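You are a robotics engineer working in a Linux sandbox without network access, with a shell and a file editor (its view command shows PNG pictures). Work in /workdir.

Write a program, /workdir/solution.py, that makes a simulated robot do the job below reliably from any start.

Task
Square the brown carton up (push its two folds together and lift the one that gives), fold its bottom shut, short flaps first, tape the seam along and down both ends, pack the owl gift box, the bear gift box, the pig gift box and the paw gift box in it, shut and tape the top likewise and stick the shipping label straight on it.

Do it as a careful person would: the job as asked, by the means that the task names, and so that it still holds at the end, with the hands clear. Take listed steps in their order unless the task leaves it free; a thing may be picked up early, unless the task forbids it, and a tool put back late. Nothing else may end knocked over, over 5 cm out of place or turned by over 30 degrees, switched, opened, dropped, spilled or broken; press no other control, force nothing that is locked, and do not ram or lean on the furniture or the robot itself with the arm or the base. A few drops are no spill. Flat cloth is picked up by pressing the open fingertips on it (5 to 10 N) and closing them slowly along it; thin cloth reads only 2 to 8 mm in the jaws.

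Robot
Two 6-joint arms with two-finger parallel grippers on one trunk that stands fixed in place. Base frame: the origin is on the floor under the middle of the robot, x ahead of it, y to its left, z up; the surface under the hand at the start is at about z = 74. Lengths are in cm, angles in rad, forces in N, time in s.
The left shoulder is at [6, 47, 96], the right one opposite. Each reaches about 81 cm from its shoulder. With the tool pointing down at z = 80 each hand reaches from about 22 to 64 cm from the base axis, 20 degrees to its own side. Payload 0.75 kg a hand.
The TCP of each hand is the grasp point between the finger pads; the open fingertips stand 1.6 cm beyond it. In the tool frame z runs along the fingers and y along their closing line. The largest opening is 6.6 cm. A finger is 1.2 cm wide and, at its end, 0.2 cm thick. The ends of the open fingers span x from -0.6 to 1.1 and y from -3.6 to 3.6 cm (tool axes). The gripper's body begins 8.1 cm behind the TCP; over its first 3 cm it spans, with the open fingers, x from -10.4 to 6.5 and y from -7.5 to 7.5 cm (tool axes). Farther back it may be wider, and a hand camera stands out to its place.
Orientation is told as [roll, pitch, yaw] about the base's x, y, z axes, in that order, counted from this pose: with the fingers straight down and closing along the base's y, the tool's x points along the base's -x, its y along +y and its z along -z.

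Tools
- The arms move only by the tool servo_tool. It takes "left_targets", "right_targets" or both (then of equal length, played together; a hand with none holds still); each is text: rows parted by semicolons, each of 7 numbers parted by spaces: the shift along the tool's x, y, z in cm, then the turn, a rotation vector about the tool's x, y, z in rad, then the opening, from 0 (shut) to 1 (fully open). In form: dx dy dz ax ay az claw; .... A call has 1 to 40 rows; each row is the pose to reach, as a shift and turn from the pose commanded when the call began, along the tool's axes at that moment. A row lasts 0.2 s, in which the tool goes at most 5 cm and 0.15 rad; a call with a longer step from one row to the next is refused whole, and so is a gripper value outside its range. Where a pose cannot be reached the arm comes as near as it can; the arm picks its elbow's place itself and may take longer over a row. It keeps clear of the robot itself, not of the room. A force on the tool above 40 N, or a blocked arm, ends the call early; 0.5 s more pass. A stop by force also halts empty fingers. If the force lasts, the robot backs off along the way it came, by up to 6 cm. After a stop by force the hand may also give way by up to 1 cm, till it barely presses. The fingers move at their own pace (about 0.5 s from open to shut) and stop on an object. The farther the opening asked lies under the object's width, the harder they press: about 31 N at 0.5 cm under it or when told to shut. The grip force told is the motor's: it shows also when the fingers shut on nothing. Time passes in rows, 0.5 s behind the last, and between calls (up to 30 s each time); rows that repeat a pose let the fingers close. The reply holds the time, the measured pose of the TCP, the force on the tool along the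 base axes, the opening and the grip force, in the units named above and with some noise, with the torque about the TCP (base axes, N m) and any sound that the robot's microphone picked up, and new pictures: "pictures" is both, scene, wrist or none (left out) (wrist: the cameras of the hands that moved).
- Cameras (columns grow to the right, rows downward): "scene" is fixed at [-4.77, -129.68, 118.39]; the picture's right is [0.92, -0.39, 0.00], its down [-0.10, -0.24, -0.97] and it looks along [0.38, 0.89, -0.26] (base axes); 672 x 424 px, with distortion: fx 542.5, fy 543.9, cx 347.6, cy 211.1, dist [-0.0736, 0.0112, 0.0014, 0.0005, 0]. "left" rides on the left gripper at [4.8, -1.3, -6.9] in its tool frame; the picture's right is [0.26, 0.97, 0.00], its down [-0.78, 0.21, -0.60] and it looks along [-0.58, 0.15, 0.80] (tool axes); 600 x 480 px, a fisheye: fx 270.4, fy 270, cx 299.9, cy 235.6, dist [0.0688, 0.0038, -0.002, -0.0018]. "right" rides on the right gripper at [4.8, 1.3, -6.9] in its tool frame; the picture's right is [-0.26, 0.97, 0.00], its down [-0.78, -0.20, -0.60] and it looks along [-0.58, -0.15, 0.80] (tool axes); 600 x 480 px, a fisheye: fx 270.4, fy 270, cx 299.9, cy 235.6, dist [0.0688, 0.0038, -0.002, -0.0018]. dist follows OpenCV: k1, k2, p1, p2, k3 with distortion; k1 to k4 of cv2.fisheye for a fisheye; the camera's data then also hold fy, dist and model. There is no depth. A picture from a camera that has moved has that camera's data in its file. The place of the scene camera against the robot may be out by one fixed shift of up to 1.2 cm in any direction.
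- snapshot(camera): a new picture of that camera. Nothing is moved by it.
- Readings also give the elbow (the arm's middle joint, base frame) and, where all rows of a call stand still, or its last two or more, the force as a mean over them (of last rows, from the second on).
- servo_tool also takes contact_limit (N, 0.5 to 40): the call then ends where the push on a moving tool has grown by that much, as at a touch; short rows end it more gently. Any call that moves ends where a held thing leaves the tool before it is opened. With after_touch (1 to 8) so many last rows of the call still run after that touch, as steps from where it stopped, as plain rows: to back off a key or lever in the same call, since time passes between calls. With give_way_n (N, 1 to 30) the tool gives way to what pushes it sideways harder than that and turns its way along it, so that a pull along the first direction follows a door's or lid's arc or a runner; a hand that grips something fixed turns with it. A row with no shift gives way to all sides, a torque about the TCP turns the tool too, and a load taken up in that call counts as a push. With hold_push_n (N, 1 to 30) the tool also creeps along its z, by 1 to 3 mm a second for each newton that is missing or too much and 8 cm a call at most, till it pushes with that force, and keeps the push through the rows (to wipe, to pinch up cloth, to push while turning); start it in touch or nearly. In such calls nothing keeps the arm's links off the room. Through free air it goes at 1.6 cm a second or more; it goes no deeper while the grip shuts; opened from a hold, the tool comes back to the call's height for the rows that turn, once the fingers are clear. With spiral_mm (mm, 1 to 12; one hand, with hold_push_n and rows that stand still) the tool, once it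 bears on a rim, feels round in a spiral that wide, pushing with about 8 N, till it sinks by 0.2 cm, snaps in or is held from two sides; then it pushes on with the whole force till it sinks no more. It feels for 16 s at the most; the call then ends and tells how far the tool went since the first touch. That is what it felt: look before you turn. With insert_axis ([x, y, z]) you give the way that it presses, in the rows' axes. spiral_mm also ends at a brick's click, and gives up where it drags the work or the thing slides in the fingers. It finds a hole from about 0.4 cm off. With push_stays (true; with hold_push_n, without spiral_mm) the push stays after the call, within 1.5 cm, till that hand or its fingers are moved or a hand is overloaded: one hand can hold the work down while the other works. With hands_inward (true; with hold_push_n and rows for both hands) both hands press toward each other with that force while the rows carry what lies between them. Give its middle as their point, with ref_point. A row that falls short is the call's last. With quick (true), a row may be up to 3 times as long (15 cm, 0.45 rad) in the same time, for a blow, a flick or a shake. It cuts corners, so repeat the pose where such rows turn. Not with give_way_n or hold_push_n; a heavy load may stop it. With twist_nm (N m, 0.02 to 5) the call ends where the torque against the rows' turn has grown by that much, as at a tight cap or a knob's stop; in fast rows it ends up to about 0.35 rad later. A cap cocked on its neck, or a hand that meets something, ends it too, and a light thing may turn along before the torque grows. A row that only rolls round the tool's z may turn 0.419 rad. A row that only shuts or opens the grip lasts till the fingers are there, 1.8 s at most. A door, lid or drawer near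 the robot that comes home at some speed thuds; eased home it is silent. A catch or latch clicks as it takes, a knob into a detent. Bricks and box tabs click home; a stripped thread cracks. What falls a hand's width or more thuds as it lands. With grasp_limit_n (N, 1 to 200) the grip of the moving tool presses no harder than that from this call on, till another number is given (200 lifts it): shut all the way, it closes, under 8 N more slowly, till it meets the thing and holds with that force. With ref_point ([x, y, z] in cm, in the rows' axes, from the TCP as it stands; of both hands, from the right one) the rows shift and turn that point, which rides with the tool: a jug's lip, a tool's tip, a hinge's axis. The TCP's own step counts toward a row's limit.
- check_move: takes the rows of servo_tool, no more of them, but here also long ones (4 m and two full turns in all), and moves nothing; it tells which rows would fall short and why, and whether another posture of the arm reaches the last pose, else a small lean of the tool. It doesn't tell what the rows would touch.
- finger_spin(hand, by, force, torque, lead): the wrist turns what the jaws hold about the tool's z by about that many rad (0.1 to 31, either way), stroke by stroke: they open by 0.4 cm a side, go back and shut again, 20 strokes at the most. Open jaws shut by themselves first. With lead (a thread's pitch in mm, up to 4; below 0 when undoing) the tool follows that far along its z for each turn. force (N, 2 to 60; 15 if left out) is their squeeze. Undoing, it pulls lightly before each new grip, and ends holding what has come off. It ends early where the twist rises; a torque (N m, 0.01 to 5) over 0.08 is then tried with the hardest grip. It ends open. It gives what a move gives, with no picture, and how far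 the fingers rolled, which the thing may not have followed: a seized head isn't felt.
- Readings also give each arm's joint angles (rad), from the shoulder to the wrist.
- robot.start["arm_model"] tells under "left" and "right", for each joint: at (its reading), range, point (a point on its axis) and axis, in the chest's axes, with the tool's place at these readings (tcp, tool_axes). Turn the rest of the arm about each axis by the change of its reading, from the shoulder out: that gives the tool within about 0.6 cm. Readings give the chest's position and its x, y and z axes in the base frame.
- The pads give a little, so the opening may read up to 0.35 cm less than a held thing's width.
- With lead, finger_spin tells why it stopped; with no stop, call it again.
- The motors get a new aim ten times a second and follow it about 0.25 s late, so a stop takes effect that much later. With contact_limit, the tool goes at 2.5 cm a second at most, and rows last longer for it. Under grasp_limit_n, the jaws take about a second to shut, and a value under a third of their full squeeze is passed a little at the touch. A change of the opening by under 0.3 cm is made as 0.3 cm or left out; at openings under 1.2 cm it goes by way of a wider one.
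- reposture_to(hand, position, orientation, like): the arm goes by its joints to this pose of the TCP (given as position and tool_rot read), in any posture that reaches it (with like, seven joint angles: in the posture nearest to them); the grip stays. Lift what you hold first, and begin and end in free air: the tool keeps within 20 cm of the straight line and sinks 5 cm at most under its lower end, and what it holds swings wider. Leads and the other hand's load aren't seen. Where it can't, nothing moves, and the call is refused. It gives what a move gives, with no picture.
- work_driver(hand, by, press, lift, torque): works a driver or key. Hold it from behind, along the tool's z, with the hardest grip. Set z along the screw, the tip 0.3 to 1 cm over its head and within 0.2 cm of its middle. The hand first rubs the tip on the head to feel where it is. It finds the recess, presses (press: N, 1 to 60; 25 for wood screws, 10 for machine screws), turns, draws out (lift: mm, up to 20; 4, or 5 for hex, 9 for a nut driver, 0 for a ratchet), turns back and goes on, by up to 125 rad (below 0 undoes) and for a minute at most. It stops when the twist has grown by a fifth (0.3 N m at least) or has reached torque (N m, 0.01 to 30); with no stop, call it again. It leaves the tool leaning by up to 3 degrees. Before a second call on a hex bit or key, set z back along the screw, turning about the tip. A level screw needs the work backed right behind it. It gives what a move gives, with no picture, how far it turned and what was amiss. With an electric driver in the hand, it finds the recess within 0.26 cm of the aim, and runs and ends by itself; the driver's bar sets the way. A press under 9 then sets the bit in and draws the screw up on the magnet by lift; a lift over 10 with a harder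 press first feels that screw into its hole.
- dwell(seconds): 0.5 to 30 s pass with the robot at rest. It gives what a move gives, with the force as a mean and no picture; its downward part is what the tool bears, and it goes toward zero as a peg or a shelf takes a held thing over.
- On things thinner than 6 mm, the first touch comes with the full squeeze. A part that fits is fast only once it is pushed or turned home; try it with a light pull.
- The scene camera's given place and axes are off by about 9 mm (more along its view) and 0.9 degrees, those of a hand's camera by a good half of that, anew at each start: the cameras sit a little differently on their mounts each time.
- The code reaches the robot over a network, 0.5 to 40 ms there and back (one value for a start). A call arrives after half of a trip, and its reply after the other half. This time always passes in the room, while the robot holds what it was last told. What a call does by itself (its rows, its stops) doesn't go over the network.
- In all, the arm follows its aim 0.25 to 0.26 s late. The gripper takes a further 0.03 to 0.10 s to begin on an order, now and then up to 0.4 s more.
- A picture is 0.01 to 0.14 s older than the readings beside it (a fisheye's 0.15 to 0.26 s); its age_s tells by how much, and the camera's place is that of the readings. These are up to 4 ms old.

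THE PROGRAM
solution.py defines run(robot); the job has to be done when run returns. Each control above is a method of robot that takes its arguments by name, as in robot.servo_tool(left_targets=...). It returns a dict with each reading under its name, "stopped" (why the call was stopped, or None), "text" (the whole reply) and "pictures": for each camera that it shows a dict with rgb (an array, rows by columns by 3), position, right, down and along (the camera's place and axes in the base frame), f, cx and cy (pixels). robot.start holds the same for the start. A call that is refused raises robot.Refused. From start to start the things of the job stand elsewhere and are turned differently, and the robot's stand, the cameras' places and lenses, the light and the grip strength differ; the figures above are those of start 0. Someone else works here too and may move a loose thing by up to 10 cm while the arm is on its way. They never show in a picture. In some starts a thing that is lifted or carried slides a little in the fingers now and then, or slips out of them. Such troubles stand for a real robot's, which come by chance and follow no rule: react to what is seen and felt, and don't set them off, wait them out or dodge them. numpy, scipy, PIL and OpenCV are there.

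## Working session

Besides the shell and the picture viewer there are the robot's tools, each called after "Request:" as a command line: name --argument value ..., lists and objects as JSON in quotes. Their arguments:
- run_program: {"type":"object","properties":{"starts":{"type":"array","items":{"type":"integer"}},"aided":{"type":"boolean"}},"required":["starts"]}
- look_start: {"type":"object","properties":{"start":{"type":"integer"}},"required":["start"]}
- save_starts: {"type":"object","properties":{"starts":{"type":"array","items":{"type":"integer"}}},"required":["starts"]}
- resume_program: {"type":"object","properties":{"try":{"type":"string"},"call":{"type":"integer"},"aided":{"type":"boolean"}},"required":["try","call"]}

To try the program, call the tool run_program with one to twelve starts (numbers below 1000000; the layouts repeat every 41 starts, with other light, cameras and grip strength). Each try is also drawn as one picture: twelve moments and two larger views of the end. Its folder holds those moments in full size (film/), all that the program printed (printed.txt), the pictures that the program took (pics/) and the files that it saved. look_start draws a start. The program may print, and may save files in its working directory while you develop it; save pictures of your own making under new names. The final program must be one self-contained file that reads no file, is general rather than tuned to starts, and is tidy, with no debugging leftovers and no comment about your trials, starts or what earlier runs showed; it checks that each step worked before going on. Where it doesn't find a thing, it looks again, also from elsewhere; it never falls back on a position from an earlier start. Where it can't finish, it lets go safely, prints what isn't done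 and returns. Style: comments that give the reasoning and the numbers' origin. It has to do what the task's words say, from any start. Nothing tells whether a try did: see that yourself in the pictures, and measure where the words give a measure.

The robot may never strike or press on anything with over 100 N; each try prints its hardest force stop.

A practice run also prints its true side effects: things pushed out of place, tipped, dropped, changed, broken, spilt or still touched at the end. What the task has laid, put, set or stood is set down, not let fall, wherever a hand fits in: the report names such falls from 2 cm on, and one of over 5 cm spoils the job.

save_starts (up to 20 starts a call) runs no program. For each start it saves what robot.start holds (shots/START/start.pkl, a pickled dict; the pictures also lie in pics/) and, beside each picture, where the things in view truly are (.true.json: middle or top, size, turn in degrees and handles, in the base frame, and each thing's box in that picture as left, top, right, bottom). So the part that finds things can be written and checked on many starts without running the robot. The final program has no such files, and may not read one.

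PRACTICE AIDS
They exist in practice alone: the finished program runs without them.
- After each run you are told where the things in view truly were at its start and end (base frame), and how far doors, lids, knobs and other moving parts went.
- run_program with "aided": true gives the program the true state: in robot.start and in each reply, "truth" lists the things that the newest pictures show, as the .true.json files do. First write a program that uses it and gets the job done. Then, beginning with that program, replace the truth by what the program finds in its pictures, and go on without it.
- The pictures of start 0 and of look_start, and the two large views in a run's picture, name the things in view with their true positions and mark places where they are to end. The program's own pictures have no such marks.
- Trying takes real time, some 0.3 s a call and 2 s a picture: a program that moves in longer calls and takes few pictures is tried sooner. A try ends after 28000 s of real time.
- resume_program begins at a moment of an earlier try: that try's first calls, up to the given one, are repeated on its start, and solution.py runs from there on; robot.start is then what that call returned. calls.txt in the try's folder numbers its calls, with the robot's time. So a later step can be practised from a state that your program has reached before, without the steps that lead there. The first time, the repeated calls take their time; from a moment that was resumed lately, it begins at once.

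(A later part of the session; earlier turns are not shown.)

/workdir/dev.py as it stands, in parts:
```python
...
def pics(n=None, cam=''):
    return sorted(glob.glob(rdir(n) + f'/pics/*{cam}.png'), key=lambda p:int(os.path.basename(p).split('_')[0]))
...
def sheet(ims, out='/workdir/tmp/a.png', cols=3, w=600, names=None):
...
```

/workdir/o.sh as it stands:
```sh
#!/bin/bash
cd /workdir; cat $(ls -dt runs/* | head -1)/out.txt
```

Request:
resume_program --try "035_start16" --call 85 --aided true

```text
start 16: the program crashed; ended at 257 s after 0 calls; force stops 0; side effects: pk carton back bottom is still touched; pk carton front bottom is still touched; pk gun is still touched; picture: runs/036_start16/film.png
truly, at the start (base frame, cm): brown carton middle [40.6, -7.4, 74.2], turned -103.0 degrees; owl gift box middle [35.8, 28.1, 76.1], turned -113.0 degrees; brown carton inside top [36.3, -6.4, 82.3], turned -103.0 degrees; bear gift box middle [26.8, 28.5, 75.6], turned -78.0 degrees; pig gift box middle [41.0, 12.7, 75.7], turned -110.0 degrees; paw gift box middle [31.7, 13.2, 75.4], turned -90.0 degrees; shipping label middle [48.9, 24.8, 81.5], turned -59.0 degrees; label feeder middle [51.1, 26.2, 77.7], turned -59.0 degrees; brown carton left bottom flap middle [32.8, -2.5, 74.8], turned to 0.0 degrees (shut 90.0, open 0.0); brown carton front bottom flap middle [31.7, -5.4, 74.2], turned to 0.0 degrees (shut 90.0, open 0.0); brown carton back bottom flap middle [28.1, -20.9, 75.1], turned to 0.0 degrees (shut 90.0, open 0.0); brown carton left wall middle [41.3, -4.5, 74.8], turned to 2.0 degrees (shut 90.0, open 0.0); brown carton right bottom flap middle [27.8, -23.9, 74.5], turned to -0.0 degrees (shut 90.0, open 0.0); brown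 carton back wall middle [37.0, -23.0, 75.1], turned to 178.0 degrees (shut 90.0, open 0.0); brown carton right wall middle [36.3, -26.0, 74.5], turned to 2.0 degrees (shut 90.0, open 0.0); brown carton left top flap middle [49.8, -6.5, 74.8], turned to 0.0 degrees (shut 90.0, open 0.0)
truly, at the end (base frame, cm): brown carton middle [31.0, -17.8, 87.1], turned -37.0 degrees; owl gift box middle [35.8, 28.1, 76.1], turned -113.0 degrees; brown carton inside top [36.0, -11.3, 91.6], turned -37.0 degrees; pig gift box middle [41.6, 13.6, 75.7], turned -102.0 degrees; shipping label middle [48.0, 25.6, 81.5], turned -65.0 degrees; brown carton left bottom flap middle [30.2, -6.8, 91.8], turned to 90.1 degrees (shut 90.0, open 0.0); brown carton back bottom flap middle [38.2, -7.8, 92.2], turned to 90.3 degrees (shut 90.0, open 0.0); brown carton front bottom flap middle [33.5, -14.5, 92.2], turned to 90.3 degrees (shut 90.0, open 0.0); brown carton left wall middle [26.9, -4.4, 87.1], turned to 91.0 degrees (shut 90.0, open 0.0); red tape gun middle [61.9, -29.3, 94.0], turned 121.0 degrees; brown carton back wall middle [40.6, -4.5, 87.1], turned to 89.0 degrees (shut 90.0, open 0.0); brown carton right bottom flap middle [41.5, -15.5, 91.8], turned to 90.1 degrees (shut 90.0, open 0.0); brown carton left top flap middle [26.9, -4.4, 78.4], turned to -0.1 degrees (shut 90.0, open 0.0); brown carton right wall middle [44.8, -17.9, 87.1], turned to 91.0 degrees (shut 90.0, open 0.0); brown carton front top flap middle [31.1, -17.7, 78.0], turned to 2.4 degrees (shut 90.0, open 0.0); brown carton back top flap middle [40.7, -4.5, 78.0], turned to -1.3 degrees (shut 90.0, open 0.0)
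truly, parts that move: brown carton left bottom flap turns from 90 (shut) to 0 (open) degrees: 0 at the start, 0 to 90.1 on the way, 90.1 at the end; brown carton front bottom flap turns from 90 (shut) to 0 (open) degrees: 0 at the start, 0 to 90.3 on the way, 90.3 at the end; brown carton back bottom flap turns from 90 (shut) to 0 (open) degrees: 0 at the start, 0 to 90.3 on the way, 90.3 at the end; brown carton left wall turns from 90 (shut) to 0 (open) degrees: 2 at the start, 2 to 91.5 on the way, 91 at the end; brown carton right bottom flap turns from 90 (shut) to 0 (open) degrees: -0 at the start, -0 to 90.1 on the way, 90.1 at the end; brown carton back wall turns from 90 (shut) to 0 (open) degrees: 178 at the start, 88.5 to 178 on the way, 89 at the end; brown carton right wall turns from 90 (shut) to 0 (open) degrees: 2 at the start, 2 to 91.5 on the way, 91 at the end; brown carton left top flap turns from 90 (shut) to 0 (open) degrees: 0 at the start, -0.1 to 0 on the way, -0.1 at the end
Traceback (most recent call last):
  File "solution.py", line 320, in run
    main(rig)
    ~~~~^^^^^
  File "solution.py", line 444, in main
    K = g.mem['K']; g.mem['key'] = (-18, 16, -50, 0, 0); GRIP = g.mem['GRIP']
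                                                                ~~~~~^^^^^^^^
KeyError: 'GRIP'
```

```bash
cd /workdir; ./o.sh | sed "s/ p=.*F=/ F=/; s/ROLLER//" | tr -s ' '; python3 -c "
from dev import *
s=pics(None,'scene')
ims=[np.array(Image.open(f).convert('RGB'))[60:330,150:500] for f in [s[-1]]]+[pics(None,'left')[-1]]
sheet(ims,cols=2,w=600)"
```

```text
restored /workdir/runs/035_start16/cmds.pkl 22Traceback (most recent call last):
  File "<string>", line 4, in <module>
    ims=[np.array(Image.open(f).convert('RGB'))[60:330,150:500] for f in [s[-1]]]+[pics(None,'left')[-1]]
                                                                                   ~~~~~~~~~~~~~~~~~^^^^
IndexError: list index out of range
```

View /workdir/tmp/a.png

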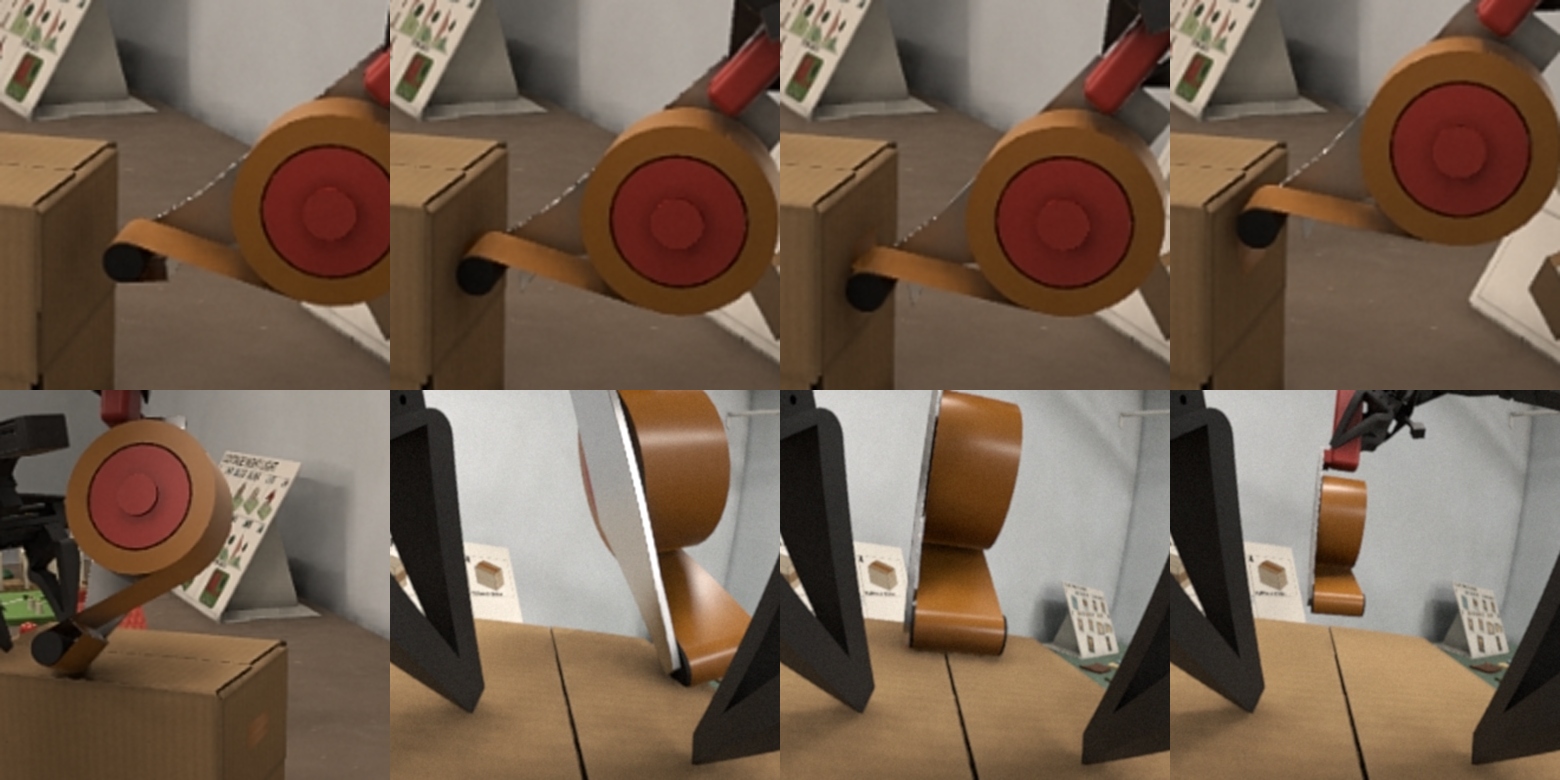

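```bash
cd /workdir && ls && cat mk.sh o.sh && wc -l src/* && cat exp/e30.py
```

```text
__pycache__
dev.py
dry.py
exp
mk.sh
o.sh
pics
runs
shots
solution.py
src
start0
tmp
#!/bin/bash
cd /workdir; cat src/a_base.py src/b_rig0.py "$@" > solution.py; python3 -m py_compile solution.py
#!/bin/bash
cd /workdir; cat $(ls -dt runs/* | head -1)/out.txt
  200 src/a_base.py
  241 src/b_rig0.py
  441 total
def main(g):
    global GRIP
    K = g.mem['K']; g.mem['key'] = (-18, 16, -50, 0, 0); GRIP = g.mem['GRIP']
    def cal():
        global GRIP
        g.mem['GRIP'] = GRIP = inv(true_gun(g.truth['red tape gun'], g.now['right'] @ inv(GRIP))[0]) @ g.cmd['right']
    g.snap('scene'); cal(); g.move(right=gun_pose(K, -18, 16, -50))
    to = lambda *k: stroke(g, K, *k)
    to((-16, 14, -50, 0, 0)); cal()
    to((-12.6, 14, -50, 0, 0))
    for f in (2, 3, 4, 5):
        to((-12.6, 14, -50, f, 0))
        if 'heard' in g.reply: break
    to((-12.6, 14.5, -50, 5, 1), (-12.6, 18.3, -50, 5, 1))
    to((-12.2, 19.2, -42, 4, -3), (-11.3, 19.55, -25, 1, -6), (-9, 19.55, -10, 1, -7))
    to((-3, 19.55, 5, 1, -7))
    L = lambda z: K @ tool([1, -5.8, z], 125, 45)
    g.move(left=[shifted(g.cmd['left'], 4 * Z), K @ tool([5, -6, 22], 140, 40), L(21)], lc=0, v=8)
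    g.move(left=L(17), v=5, pictures='scene'); state(g); K = upright(g, 145)
    to((5, 19.55, 25, 1, -7))
    to((11.3, 19.55, 45, 1, -7))
    to((12.2, 19.2, 60, -3, -4), (12.6, 18.3, 68, -5, -1))
    to((12.6, 14, 68, -5, -1)); state(g)
    for t in (60, 52, 44, 36, 28):
        to((12.6, 14, t, -5, -1))
        if 'snap' in g.reply.get('heard', ''): break
    to((12.6, 14, t, 0, 0), (16, 14, t, 0, 0), (16, 26, 10, 0, 0)); state(g)
    g.move(left=shifted(g.cmd['left'], [0, 5, 8]))
    g.move(right=[gun_pose(K, 5, 26, 0, 10), gun_pose(K, -22, 22, 0, 22)])
    go(g, left=aim('left', apply(K, [11, 0, 16]), -55, 35, 20, 15), lc=1, pictures='both')
```

```bash
cd /workdir && cat src/a_base.py src/b_rig0.py
```

```text
import numpy as np
import cv2
from scipy.spatial.transform import Rotation
from scipy.optimize import least_squares
from scipy import ndimage
from scipy.spatial.distance import cdist

X, Y, Z = np.eye(3)
TABLE = 74.0
DOWN = np.diag([-1.0, 1.0, -1.0])   # tool axes at orientation [0, 0, 0]
rad, deg, norm = np.radians, np.degrees, np.linalg.norm

def vec(*a):
    return np.array(a, float)

def unit(v):
    return np.asarray(v, float) / norm(v)

def rot(axis, angle):
    return cv2.Rodrigues(unit(axis) * float(angle))[0]

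def rot_of(v):
    return cv2.Rodrigues(np.array(v, float))[0]

def rotvec(R):
    return Rotation.from_matrix(R).as_rotvec()

def pose(p=(0, 0, 0), R=None):
    T = np.eye(4)
    T[:3, 3] = p
    if R is not None:
        T[:3, :3] = R
    return T

def inv(T):
    return pose(-T[:3, :3].T @ T[:3, 3], T[:3, :3].T)

def apply(T, p):
    return np.asarray(p, float) @ T[:3, :3].T + T[:3, 3]

def shifted(T, d):
    return pose(T[:3, 3] + d, T[:3, :3])

def blend(A, B, s):
    return pose(A[:3, 3] + s * (B[:3, 3] - A[:3, 3]),
                A[:3, :3] @ rot_of(s * rotvec(A[:3, :3].T @ B[:3, :3])))

def gap(A, B):
    return norm(A[:3, 3] - B[:3, 3]), norm(rotvec(A[:3, :3].T @ B[:3, :3]))

def axes(z, x=None, y=None):
    z = unit(z)
    if x is not None:
        y = unit(np.cross(z, x))
    else:
        y = unit(np.asarray(y, float) - z * np.dot(y, z))
    return np.column_stack([np.cross(y, z), y, z])

def heading(a):
    return vec(np.cos(a), np.sin(a), 0)

def wrap(a):
    return (a + np.pi) % (2 * np.pi) - np.pi

# ---- kinematics
SHOULDER = {'left': vec(6, 47, 96), 'right': vec(6, -47, 96)}
MIRROR = {'left': -1.0, 'right': 1.0}
UPPER, BEND, FORE, HAND = np.hypot(30, 6), np.arctan2(6, 30), 30.0, 19.97
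Q_LO = vec(-3.054, -1.815, 0.2, -3.054, -1.832, -3.054)
Q_HI = vec(3.054, 1.221, 3.106, 3.054, 2.199, 3.054)
FLANGE = rot(Y, -np.pi / 2) @ DOWN

def fk(side, q):
    m = MIRROR[side]
    R1 = rot(Z, m * q[0])
    elbow = SHOULDER[side] + R1 @ rot(Y, q[1]) @ vec(6, 0, 30)
    R3 = R1 @ rot(Y, q[1] + q[2] - np.pi / 2)
    wrist = elbow + FORE * R3[:, 0]
    R = R3 @ rot(X, m * q[3]) @ rot(Y, q[4]) @ rot(X, m * q[5]) @ FLANGE
    return pose(wrist + HAND * R[:, 2], R), elbow, wrist

def ik(side, T, flip=False):
    m = MIRROR[side]
    w = T[:3, 3] - HAND * T[:3, 2] - SHOULDER[side]
    d = norm(w)
    c = (d * d - UPPER ** 2 - FORE ** 2) / (2 * UPPER * FORE)
    if abs(c) > 1:
        return None
    e = np.arccos(c)
    yaw = np.arctan2(w[1], w[0])
    lean = np.arctan2(np.hypot(w[0], w[1]), w[2]) - np.arctan2(FORE * np.sin(e), UPPER + FORE * c)
    R3 = rot(Z, yaw) @ rot(Y, lean + e - np.pi / 2)
    W = R3.T @ T[:3, :3] @ FLANGE.T
    s = -1.0 if flip else 1.0
    b = s * np.arccos(np.clip(W[0, 0], -1, 1))
    a = np.arctan2(s * W[1, 0], -s * W[2, 0])
    g = np.arctan2(s * W[0, 1], s * W[0, 2])
    return vec(m * yaw, lean - BEND, e + BEND, m * a, b, m * g)

def in_range(q, margin=0.0):
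    return q is not None and bool(np.all(q > Q_LO + margin) and np.all(q < Q_HI - margin))

# ---- cameras
class View:
    def __init__(self, pic):
        self.rgb = pic['rgb']
        R = np.column_stack([pic['right'], pic['down'], pic['along']])
        u, _, vt = np.linalg.svd(R)
        self.T = pose(pic['position'], u @ vt)
        self.f = vec(pic['f'], pic.get('fy', pic['f']))
        self.c = vec(pic['cx'], pic['cy'])
        self.k = np.array(pic.get('dist', [0] * 5), float)
        self.fish = pic.get('model') == 'fisheye'

    def project(self, P, T=None):
        p = apply(inv(self.T if T is None else T), P)
        k = self.k
        if self.fish:
            r = np.hypot(p[..., 0], p[..., 1]) + 1e-9
            t = np.minimum(np.arctan2(r, p[..., 2]), 1.5)
            t2 = t * t
            d = t * (1 + t2 * (k[0] + t2 * (k[1] + t2 * (k[2] + t2 * k[3]))))
            return p[..., :2] * (d / r)[..., None] * self.f + self.c
        x, y = (p[..., i] / np.maximum(p[..., 2], 1e-3) for i in (0, 1))
        r2 = np.minimum(x * x + y * y, 2.0)
        g = 1 + r2 * (k[0] + r2 * (k[1] + r2 * k[4]))
        return np.stack([x * g + 2 * k[2] * x * y + k[3] * (r2 + 2 * x * x),
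                         y * g + k[2] * (r2 + 2 * y * y) + 2 * k[3] * x * y], -1) * self.f + self.c

    def rays(self, px, T=None):
        px = np.asarray(px, float)
        n = (px - self.c) / self.f
        k = self.k
        if self.fish:
            d = np.hypot(n[..., 0], n[..., 1]) + 1e-9
            t = np.linspace(0, 1.5, 300)
            t2 = t * t
            t = np.interp(d, t * (1 + t2 * (k[0] + t2 * (k[1] + t2 * (k[2] + t2 * k[3])))), t)
            r = np.concatenate([n * (np.sin(t) / d)[..., None], np.cos(t)[..., None]], -1)
        else:
            u = cv2.undistortPoints(n.reshape(-1, 1, 2), np.eye(3), k).reshape(n.shape)
            r = np.concatenate([u, np.ones_like(u[..., :1])], -1)
            r /= norm(r, axis=-1, keepdims=True)
        return r @ (self.T if T is None else T)[:3, :3].T

    def on_level(self, px, z):
        r = self.rays(px)
        return self.T[:3, 3] + r * ((z - self.T[2, 3]) / r[..., 2:3])

def ik_near(side, T, q0):
    best = None
    for flip in (False, True):
        q = ik(side, T, flip)
        if q is not None:
            q[[3, 5]] = q0[[3, 5]] + wrap(q[[3, 5]] - q0[[3, 5]])
            if best is None or np.abs(q - q0).sum() < np.abs(best - q0).sum():
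                best = q
    return best

# ---- body: balls (x, y, z, radius) in the tool frame
FINGER = np.array([[0, .3, 1.3, .32], [.5, .3, 1.3, .32], [-.2, .45, .3, .5], [.6, .45, .3, .5], [-.25, .8, -1, .8], [.65, .8, -1, .8],
                   [-.3, 1.25, -2.7, 1.25], [.7, 1.25, -2.7, 1.25], [-.4, 1.9, -5, 1.9], [.6, 1.9, -5, 1.9], [0, 2, -7.2, 2.1]])
PALM = np.array([[x, y, -9.4, 1.7] for x in (-.9, .9) for y in (-6.2, -3.7, -1.2, 1.2, 3.7, 6.2)] +
                [[0, 0, z, 3.1] for z in (-12, -14.5, -17)] + [[0, 0, -20, 3.3], [-4.5, 0, -12.5, 2], [-8.6, 0, -11.6, 2.8], [3.3, 0, -8.8, 1.5]])

def hand_balls(side, claw):
    f = FINGER + [0, 3.3 * claw, 0, 0]
    return np.vstack([f, f * [1, -1, 1, 1], PALM, [5.3, 1.3 * MIRROR[side], -7.6, 1.4]])

def arm_balls(side, q, claw):
    T, elbow, wrist = fk(side, q)
    b = hand_balls(side, claw)
    b[:, :3] = apply(T, b[:, :3])
    knee = SHOULDER[side] + rot(Z, MIRROR[side] * q[0]) @ rot(Y, q[1]) @ vec(0, 0, 30)
    s = np.linspace(0, 1, 10)[:, None]
    rods = np.vstack([wrist + s * (elbow - wrist), knee + s * (SHOULDER[side] - knee)])
    return np.vstack([b, np.column_stack([rods, [3.2] * 4 + [2.4] * 5 + [3.6, 3.2] + [2.4] * 7 + [4.5] * 2])])

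def block(centre, size, R=None):
    return pose(centre, R), np.array(size, float) / 2

def to_block(balls, blk):
    T, half = blk
    d = np.abs((balls[:, :3] - T[:3, 3]) @ T[:3, :3]) - half
    return norm(np.maximum(d, 0), axis=1) + np.minimum(d.max(axis=1), 0) - balls[:, 3]

def to_balls(a, b):
    return (cdist(a[:, :3], b[:, :3]) - a[:, 3:] - b[:, 3]).min(axis=1)

STAND = block([-2.5, 0, 80.3], [41, 120, 6])

def jacobian(side, q):
    """columns: the TCP's shift (cm) and turn for each joint's radian"""
    T = fk(side, q)[0]
    cols = []
    for d in 1e-4 * np.eye(6):
        U = fk(side, q + d)[0]
        W = U[:3, :3] @ T[:3, :3].T
        cols.append([*(U[:3, 3] - T[:3, 3]), W[2, 1], W[0, 2], W[1, 0]])
    return np.array(cols).T / 1e-4
import pickle, time
SIDES = ('left', 'right')
import re
STICK = vec(0.004, 0.011, 0.007, 0.005, 0.005, 0.005)
SAG = vec(0, 0.004, 0.002, 0, 0, 0)
KP = vec(6000, 24000, 22000, 7800, 3700, 1040)
class Rig:
    mem = {}
    def __init__(self, robot):
        self.robot = robot
        self.log = []
        self.n = 0
        self.take(robot.start)
        self.cmd = {s: pose(self.now[s][:3, 3] + 0.5 * Z, DOWN) for s in SIDES}
        self.sent = dict(self.cmd)
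        self.lag = {s: np.zeros(6) for s in SIDES}
        self.claw = {s: min(1.0, self.reply[s + '_width'] / 6.6) if self.reply[s + '_finger_force'] < 3 else 0.0 for s in SIDES}
        if robot.start['t'] > 0:
            import glob
            for f in sorted(glob.glob('/workdir/runs/*/cmds.pkl'))[::-1]:
                hit = [e for e in pickle.load(open(f, 'rb')) if e['t'] is not None and 'sent' in e and abs(e['t'] - robot.start['t']) < 0.35 and all(norm(np.array(e[s]) - self.now[s][:3, 3]) < 0.15 for s in SIDES)]
                if hit:
                    h = hit[-1]
                    self.cmd, self.sent, self.lag, self.claw, self.mem = h['cmd'], h['sent'], h['lag'], h['claw'], h['mem']
                    print('restored', f, h['n'])
                    break
            else:
                print('NOT RESTORED')

    def take(self, r):
        self.reply = r
        self.now = {s: pose(r[s + '_position'], Rotation.from_euler('xyz', r[s + '_tool_rot']).as_matrix() @ DOWN) for s in SIDES}
        self.q = {s: np.delete(r[s + '_joint angles'], 2) for s in SIDES}
        self.truth = {t['name']: t for t in (r.get('truth') or [])} if not isinstance(r.get('truth'), dict) else {t['name']: t for t in r['truth']['things']}

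    def note(self, r):
        self.n += 1
        self.log.append(dict(n=self.n, reply=r, cmd=dict(self.cmd), sent=dict(self.sent), lag=dict(self.lag), claw=dict(self.claw), mem=dict(self.mem)))

    def reposture(self, s, T, q):
        r = self.robot.reposture_to(hand=s, position=list(T[:3, 3]), orientation=list(Rotation.from_matrix(T[:3, :3] @ DOWN).as_euler('xyz')), like=list(np.insert(q, 2, 0)))
        self.take(r); self.cmd[s] = self.sent[s] = T; self.lag[s] = np.zeros(6); self.note(r)
        print(f'#{self.n} reposture', s, (self.q[s] - q).round(2), r['stopped'], np.round(gap(self.now[s], T), 2))

    def play(self, tracks, **kw):
        """tracks: side -> list of (pose, claw), one a row."""
        n = len(next(iter(tracks.values())))
        pics = kw.pop('pictures', None)
        for i in range(0, n, 40):
            args = dict(kw)
            if pics and i + 40 >= n:
                args['pictures'] = pics
            plan = {}
            for s, tr in tracks.items():
                rows = []
                plan[s] = [(self.cmd[s], self.sent[s], self.lag[s], self.claw[s])]
                q, lag = ik_near(s, self.cmd[s], self.q[s]), self.lag[s]
                for T, c, *W in tr[i:i + 40]:
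                    q1 = ik_near(s, T, q)
                    lag = np.clip(lag + (q1 - q) / 0.004, -1, 1)
                    q = q1
                    S = fk(s, q + STICK * lag - SAG + (jacobian(s, q).T @ W[0] / KP if W else 0))[0]
                    plan[s].append((T, S, lag, c))
                    D = inv(self.sent[s]) @ S
                    rows.append(' '.join('%.4f' % v for v in (*D[:3, 3], *rotvec(D[:3, :3]), c)))
                args[s + '_targets'] = '; '.join(rows)
            r = self.robot.servo_tool(**args)
            self.take(r)
            short = [k for k in r if ' hand ' in k]
            for s in tracks:
                self.cmd[s], self.sent[s], self.lag[s], self.claw[s] = plan[s][-1]
                m = re.search(r'row (\d+)', r['stopped'] or '')
                if m and "on the row's line" in r['stopped']:
                    A, B = plan[s][int(m[1]) - 1], plan[s][int(m[1])]
                    d = B[1][:3, 3] - A[1][:3, 3]
                    f = np.clip(np.dot(self.now[s][:3, 3] - A[1][:3, 3], d) / max(d @ d, 1e-6), 0, 1)
                    self.sent[s] = self.cmd[s] = blend(A[1], B[1], f); self.lag[s] = SAG / STICK
                elif r['stopped'] or short:
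                    self.cmd[s] = self.sent[s] = self.now[s]; self.lag[s] = SAG / STICK
                e = self.now[s][:3, 3] - self.cmd[s][:3, 3]
                f = lambda a, n=1: ' '.join('%.*f' % (n, x) for x in a)
                print(f"#{self.n + 1} t={r['t']:.0f} {s[0]} p={f(self.now[s][:3,3])} e={f(e)} er={deg(gap(self.now[s], self.cmd[s])[1]):.0f} F={f(r[s+'_wrist_force'],0)} w={r[s+'_width']}")
            self.note(r)
            for k in r:
                if k in short or not (k.startswith('stopped') or k.startswith('left') or k.startswith('right') or k in ('text', 'truth', 'pictures', 'chest axes', 'chest position', 't', 'stopped', 'stops so far')):
                    print('   NOTE', k, r[k])
            if r['stopped']:
                print('   STOPPED', r['stopped'].replace("the force on the tool changed by as much as was asked; the commanded pose now lies on the row's line, as far along as the tool got", 'touch'))
                return False
        return True

    def move(self, left=None, right=None, lc=None, rc=None, v=15.0, w=0.5, hold=0, **kw):
        goal = {s: (T if isinstance(T, list) else [T if T is not None else self.cmd[s]], c) for s, T, c in (('left', left, lc), ('right', right, rc)) if T is not None or c is not None}
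        m = max(len(g[0]) for g in goal.values())
        tracks = {s: [] for s in goal}
        at = {s: self.cmd[s] for s in goal}
        for k in range(m):
            to = {s: g[0][min(k, len(g[0]) - 1)] for s, g in goal.items()}
            n = max(1, *(int(np.ceil(max(gap(at[s], to[s])[0] / (0.2 * v), gap(at[s], to[s])[1] / (0.2 * w)) - 1e-6)) for s in goal))
            for s, g in goal.items():
                c = self.claw[s] if g[1] is None else g[1]
                tracks[s] += [(blend(at[s], to[s], (i + 1) / n), c) for i in range(n)]
            at = to
        for s in tracks:
            tracks[s] += [tracks[s][-1]] * hold
        return self.play(tracks, **kw)

    def snap(self, cam):
        t0 = time.time()
        r = self.robot.snapshot(camera=cam)
        self.note(r)
        tr = r.get('truth') or []
        self.truth = {t['name']: t for t in (tr['things'] if isinstance(tr, dict) else tr)}
        return View(r['pictures'][cam])

def run(robot):
    np.set_printoptions(suppress=True, linewidth=200)
    rig = Rig(robot)
    try:
        main(rig)
    finally:
        pickle.dump([dict(n=e['n'], t=e['reply'].get('t') if 'left_position' in e['reply'] else None, cmd=e['cmd'], sent=e['sent'], lag=e['lag'], claw=e['claw'], mem=e['mem'], **{s: e['reply'].get(s + '_position') for s in SIDES}) for e in rig.log], open('cmds.pkl', 'wb'))
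        for e in rig.log:
            e['reply'] = {k: v for k, v in e['reply'].items() if k != 'pictures'}
        pickle.dump(rig.log, open('log.pkl', 'wb'))

def mount(side):
    s = MIRROR[side]
    u, _, vt = np.linalg.svd(np.array([[-0.26 * s, 0.97, 0], [-0.78, -0.205 * s, -0.60], [-0.58, -0.15 * s, 0.80]]).T)
    return pose([4.8, 1.3 * s, -6.9], u @ vt)

def aim(side, c, az, el, d, off=20):
    """camera d from c, seeing it along azimuth az, el below level; c lies `off` degrees from the tool's z."""
    look = heading(rad(az)) * np.cos(rad(el)) - Z * np.sin(rad(el))
    R = rot(Z, rad(az)) @ rot(Y, rad(el + off - 90)) @ DOWN
    return pose(np.array(c) - d * look - R @ mount(side)[:3, 3], R)

def tool(tip, az=0, lean=0, roll=0, ext=1.6):
    """fingertips at tip, pointing `lean` degrees from straight down toward azimuth az; roll about the fingers (ccw from above)."""
    R = rot(Z, rad(az)) @ rot(Y, -rad(lean)) @ rot(Z, rad(roll)) @ DOWN
    return pose(np.array(tip, float) - ext * R[:, 2], R)

def state(g):
    t = g.truth
    s = ' '.join(f"{''.join(w[0] for w in k.split()[2:])}={t[k]['now']:.1f}" for k in sorted(t, key=lambda k: k.split()[:1:-1]) if 'now' in t[k])
    c = t.get('brown carton'); i = t.get('brown carton inside')
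    print('   TRUTH', s, c and (c['centre'], c['yaw'], c['tilt']), i and (i['top'], i['yaw']))

_out = open('out.txt', 'w')
_print = print
def print(*a):
    _print(*a, file=_out, flush=True)

def true_flat(g):
    """frame at the front wall's middle on the table: x toward the top flaps, y toward the left fold"""
    b = g.truth['brown carton back wall']
    y = unit((np.array(b['centre']) - b['pivot']) * [1, 1, 0]); x = np.cross(y, Z)
    c = np.array(g.truth['brown carton inside']['top']) + 4.5 * x
    return pose([c[0], c[1], 74], np.column_stack([x, y, Z]))

def go(g, left=None, right=None, lc=None, rc=None, flip=None, **kw):
    """free move, straight in joint space"""
    goal = {s: (T, c) for s, T, c in (('left', left, lc), ('right', right, rc)) if T is not None}
    Q = {}; n = 1
    for s, (T, c) in list(goal.items()):
        q0 = ik_near(s, g.cmd[s], g.q[s])
        q1 = [q for q in (ik(s, T, f) for f in ((False, True) if not flip or s not in flip else (flip[s],))) if in_range(q)]
        assert q1, ('no ik', s, ik(s, T))
        q1 = min(q1, key=lambda q: np.abs(q - q0).sum())
        if q0[4] * q1[4] < 0:
            g.reposture(s, T, q1); q0 = q1
        Q[s] = q0, q1
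        P = [fk(s, q0 + (q1 - q0) * f)[0] for f in np.linspace(0, 1, 21)]
        n = max(n, int(np.ceil(20 * max(max(gap(a, b)[0] / 3.3, gap(a, b)[1] / 0.105) for a, b in zip(P, P[1:])))), int(np.abs(q1 - q0).max() / 0.2))
    return g.play({s: [(fk(s, q0 + (q1 - q0) * (i + 1) / n)[0], g.claw[s] if goal[s][1] is None else goal[s][1]) for i in range(n)] for s, (q0, q1) in Q.items()}, **kw)

def carton(g):
    """true frame at the front wall's inner middle: x toward the top flaps, y toward the left fold, z inward; and wall angle"""
    t = g.truth
    w = t['brown carton right wall']; x = -unit(w['axis']); th = rad(w['now'])
    d = unit(np.array(w['centre']) - w['pivot'])
    y = -rot(x, th) @ d
    R = axes(np.cross(x, y), x=x)
    return pose(np.array(w['pivot']) + 11 * R[:, 1], R), w['now']

def hinge(g, name, end='bottom'):
    """true frame of a flap of the upright carton: origin mid hinge, x inward, z up"""
    t = g.truth
    f = t[f'brown carton {name} {end} flap']
    y = unit(f['axis']); x = np.cross(y, Z)
    return pose(f['pivot'], axes(Z, x=x))

def dwell(g, s):
    r = g.robot.dwell(seconds=s); g.take(r); g.note(r)

def upright(g, az):
    """true frame of the upright carton on the table: x along the seam (nearest to az)"""
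    i = g.truth['brown carton inside']; a = rad(i['yaw'])
    a = rad(az) + wrap(2 * (a - rad(az))) / 2
    c = [np.mean([g.truth[f'brown carton {s} wall']['centre'] for s in SIDES], 0)] if all(f'brown carton {s} wall' in g.truth for s in SIDES) else [i['top']]
    return pose([*c[0][:2], 74], rot(Z, a))

ROLLER = vec(23.45, -3.3, 0)
GRIP = pose([4.2, 0, -0.5], DOWN)
def gun_pose(K, x, z, tilt, y=0):
    R = rot(Y, rad(tilt)) @ np.column_stack([-Z, -X, Y])
    return K @ pose([x, y, z], R) @ pose(-ROLLER) @ GRIP
def roller(g, K):
    T = inv(K) @ g.now['right'] @ inv(GRIP) @ pose(ROLLER)
    t = g.truth.get('red tape gun')
    print('   ROLLER', T[:3, 3].round(1), 'tilt', round(deg(np.arctan2(-T[0, 0], -T[2, 0]))), t and ('gun mid', apply(GRIP @ inv(g.now['right']), t['centre']).round(1), 'handle', apply(GRIP @ inv(g.now['right']), t['handles'][0]).round(1)), [ (k, v) for k, v in g.truth.items() if 'tape' in k and 'gun' not in k])

def grip(beta): return pose([4.6,0,-1.0], rot(Y,-rad(beta)) @ rot(Z, np.pi) @ DOWN) @ pose([0,0,-0.8])
def stroke(g, K, *keys, y=0.0, **kw):
    """keys: x, z, tilt, fx, fz"""
    a = np.array(g.mem['key'], float); rows = []
    for b in keys:
        b = np.array(b, float); d = np.abs(b - a)
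        n = int(np.ceil(max(np.hypot(*d[:2]) / 0.8, d[2] / 3.5, np.hypot(*d[3:]) / 1.5, 1)))
        for i in range(n):
            p = a + (b - a) * (i + 1) / n
            T = gun_pose(K, *p[:3], y); G = T @ inv(GRIP)
            F = K[:3, :3] @ vec(p[3], 0, p[4])
            rows.append((T, 0, np.r_[F + 4 * Z, np.cross(apply(G, ROLLER) - T[:3, 3], F) + np.cross(apply(G, [11, 1.5, 0]) - T[:3, 3], 4 * Z)]))
        a = b
    g.mem['key'] = a
    g.play({'right': rows}, pictures='scene', **kw); print(a); roller(g, K)

def true_gun(t, G0):
    def res(p):
        G = G0 @ pose(p[:3], rot_of(p[3:]))
        u = G[:3, 0]
        return np.r_[(G[:3, 3] - t['handles'][0]) / .03, (apply(G, [9.33, 1.73, 0]) - t['centre']) / .03, (deg(np.arccos(np.clip(G[2, 2], -1, 1))) - t['tilt']) / .3, deg(wrap(np.arctan2(u[1], u[0]) - rad(t['yaw']))) / .3 * min(1, 8 * np.hypot(*u[:2]))]
    f = least_squares(res, np.zeros(6))
    return G0 @ pose(f.x[:3], rot_of(f.x[3:])), f.cost
def roller(g, K):
    G0 = g.now['right'] @ inv(GRIP); t = g.truth.get('red tape gun')
    def say(G):
        T = inv(K) @ G @ pose(ROLLER)
        return '%.1f %.1f %.1f tilt %.0f yaw %.1f lean %.1f' % (*T[:3, 3], deg(np.arctan2(-T[0, 0], -T[2, 0])), -deg(T[0, 2]), deg(T[2, 2]))
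    print('   ROLLER read', say(G0), *(('| true', say(true_gun(t, G0)[0]), 'c%.0f' % true_gun(t, G0)[1]) if t else ()), 'Mw %.0f' % (100 * G0[:3, 2] @ g.reply['right_wrist_torque']))
```

```bash
cd /workdir && sed -i "s/GRIP = g.mem\['GRIP'\]$/GRIP = grip(55)/" exp/e30.py && head -4 exp/e30.py && ./mk.sh exp/e30.py
```

```text
def main(g):
    global GRIP
    K = g.mem['K']; g.mem['key'] = (-18, 16, -50, 0, 0); GRIP = grip(55)
    def cal():
```

Request:
resume_program --try "035_start16" --call 85 --aided true

```text
start 16: the program crashed; ended at 257 s after 1 calls; force stops 0; side effects: pk carton back bottom is still touched; pk carton front bottom is still touched; pk gun is still touched; picture: runs/037_start16/film.png
truly, at the start (base frame, cm): brown carton middle [40.6, -7.4, 74.2], turned -103.0 degrees; owl gift box middle [35.8, 28.1, 76.1], turned -113.0 degrees; brown carton inside top [36.3, -6.4, 82.3], turned -103.0 degrees; bear gift box middle [26.8, 28.5, 75.6], turned -78.0 degrees; pig gift box middle [41.0, 12.7, 75.7], turned -110.0 degrees; paw gift box middle [31.7, 13.2, 75.4], turned -90.0 degrees; shipping label middle [48.9, 24.8, 81.5], turned -59.0 degrees; label feeder middle [51.1, 26.2, 77.7], turned -59.0 degrees; brown carton left bottom flap middle [32.8, -2.5, 74.8], turned to 0.0 degrees (shut 90.0, open 0.0); brown carton front bottom flap middle [31.7, -5.4, 74.2], turned to 0.0 degrees (shut 90.0, open 0.0); brown carton back bottom flap middle [28.1, -20.9, 75.1], turned to 0.0 degrees (shut 90.0, open 0.0); brown carton left wall middle [41.3, -4.5, 74.8], turned to 2.0 degrees (shut 90.0, open 0.0); brown carton right bottom flap middle [27.8, -23.9, 74.5], turned to -0.0 degrees (shut 90.0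, open 0.0); brown carton back wall middle [37.0, -23.0, 75.1], turned to 178.0 degrees (shut 90.0, open 0.0); brown carton right wall middle [36.3, -26.0, 74.5], turned to 2.0 degrees (shut 90.0, open 0.0); brown carton left top flap middle [49.8, -6.5, 74.8], turned to 0.0 degrees (shut 90.0, open 0.0)
truly, at the end (base frame, cm): brown carton middle [31.0, -17.8, 87.1], turned -37.0 degrees; owl gift box middle [35.8, 28.1, 76.1], turned -113.0 degrees; brown carton inside top [36.0, -11.3, 91.6], turned -37.0 degrees; pig gift box middle [41.6, 13.6, 75.7], turned -102.0 degrees; shipping label middle [48.0, 25.6, 81.5], turned -65.0 degrees; brown carton left bottom flap middle [30.2, -6.8, 91.8], turned to 90.1 degrees (shut 90.0, open 0.0); brown carton back bottom flap middle [38.2, -7.8, 92.2], turned to 90.3 degrees (shut 90.0, open 0.0); brown carton front bottom flap middle [33.5, -14.5, 92.2], turned to 90.3 degrees (shut 90.0, open 0.0); brown carton left wall middle [26.9, -4.4, 87.1], turned to 91.0 degrees (shut 90.0, open 0.0); red tape gun middle [61.9, -29.3, 94.0], turned 121.0 degrees; brown carton back wall middle [40.6, -4.5, 87.1], turned to 89.0 degrees (shut 90.0, open 0.0); brown carton right bottom flap middle [41.5, -15.5, 91.8], turned to 90.1 degrees (shut 90.0, open 0.0); brown carton left top flap middle [26.9, -4.4, 78.4], turned to -0.1 degrees (shut 90.0, open 0.0); brown carton right wall middle [44.8, -17.9, 87.1], turned to 91.0 degrees (shut 90.0, open 0.0); brown carton front top flap middle [31.1, -17.7, 78.0], turned to 2.4 degrees (shut 90.0, open 0.0); brown carton back top flap middle [40.7, -4.5, 78.0], turned to -1.3 degrees (shut 90.0, open 0.0)
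truly, parts that move: brown carton left bottom flap turns from 90 (shut) to 0 (open) degrees: 0 at the start, 0 to 90.1 on the way, 90.1 at the end; brown carton front bottom flap turns from 90 (shut) to 0 (open) degrees: 0 at the start, 0 to 90.3 on the way, 90.3 at the end; brown carton back bottom flap turns from 90 (shut) to 0 (open) degrees: 0 at the start, 0 to 90.3 on the way, 90.3 at the end; brown carton left wall turns from 90 (shut) to 0 (open) degrees: 2 at the start, 2 to 91 on the way, 91 at the end; brown carton right bottom flap turns from 90 (shut) to 0 (open) degrees: -0 at the start, -0 to 90.1 on the way, 90.1 at the end; brown carton back wall turns from 90 (shut) to 0 (open) degrees: 178 at the start, 89 to 178 on the way, 89 at the end; brown carton right wall turns from 90 (shut) to 0 (open) degrees: 2 at the start, 2 to 91 on the way, 91 at the end; brown carton left top flap turns from 90 (shut) to 0 (open) degrees: 0 at the start, -0.1 to 0 on the way, -0.1 at the end
Traceback (most recent call last):
  File "solution.py", line 320, in run
    main(rig)
    ~~~~^^^^^
  File "solution.py", line 448, in main
    g.snap('scene'); cal(); g.move(right=gun_pose(K, -18, 16, -50))
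                            ~~~~~~^^^^^^^^^^^^^^^^^^^^^^^^^^^^^^^^^
  File "solution.py", line 306, in move
    return self.play(tracks, **kw)
           ~~~~~~~~~^^^^^^^^^^^^^^
  File "solution.py", line 260, in play
    lag = np.clip(lag + (q1 - q) / 0.004, -1, 1)
                         ~~~^~~
TypeError: unsupported operand type(s) for -: 'NoneType' and 'float'
```

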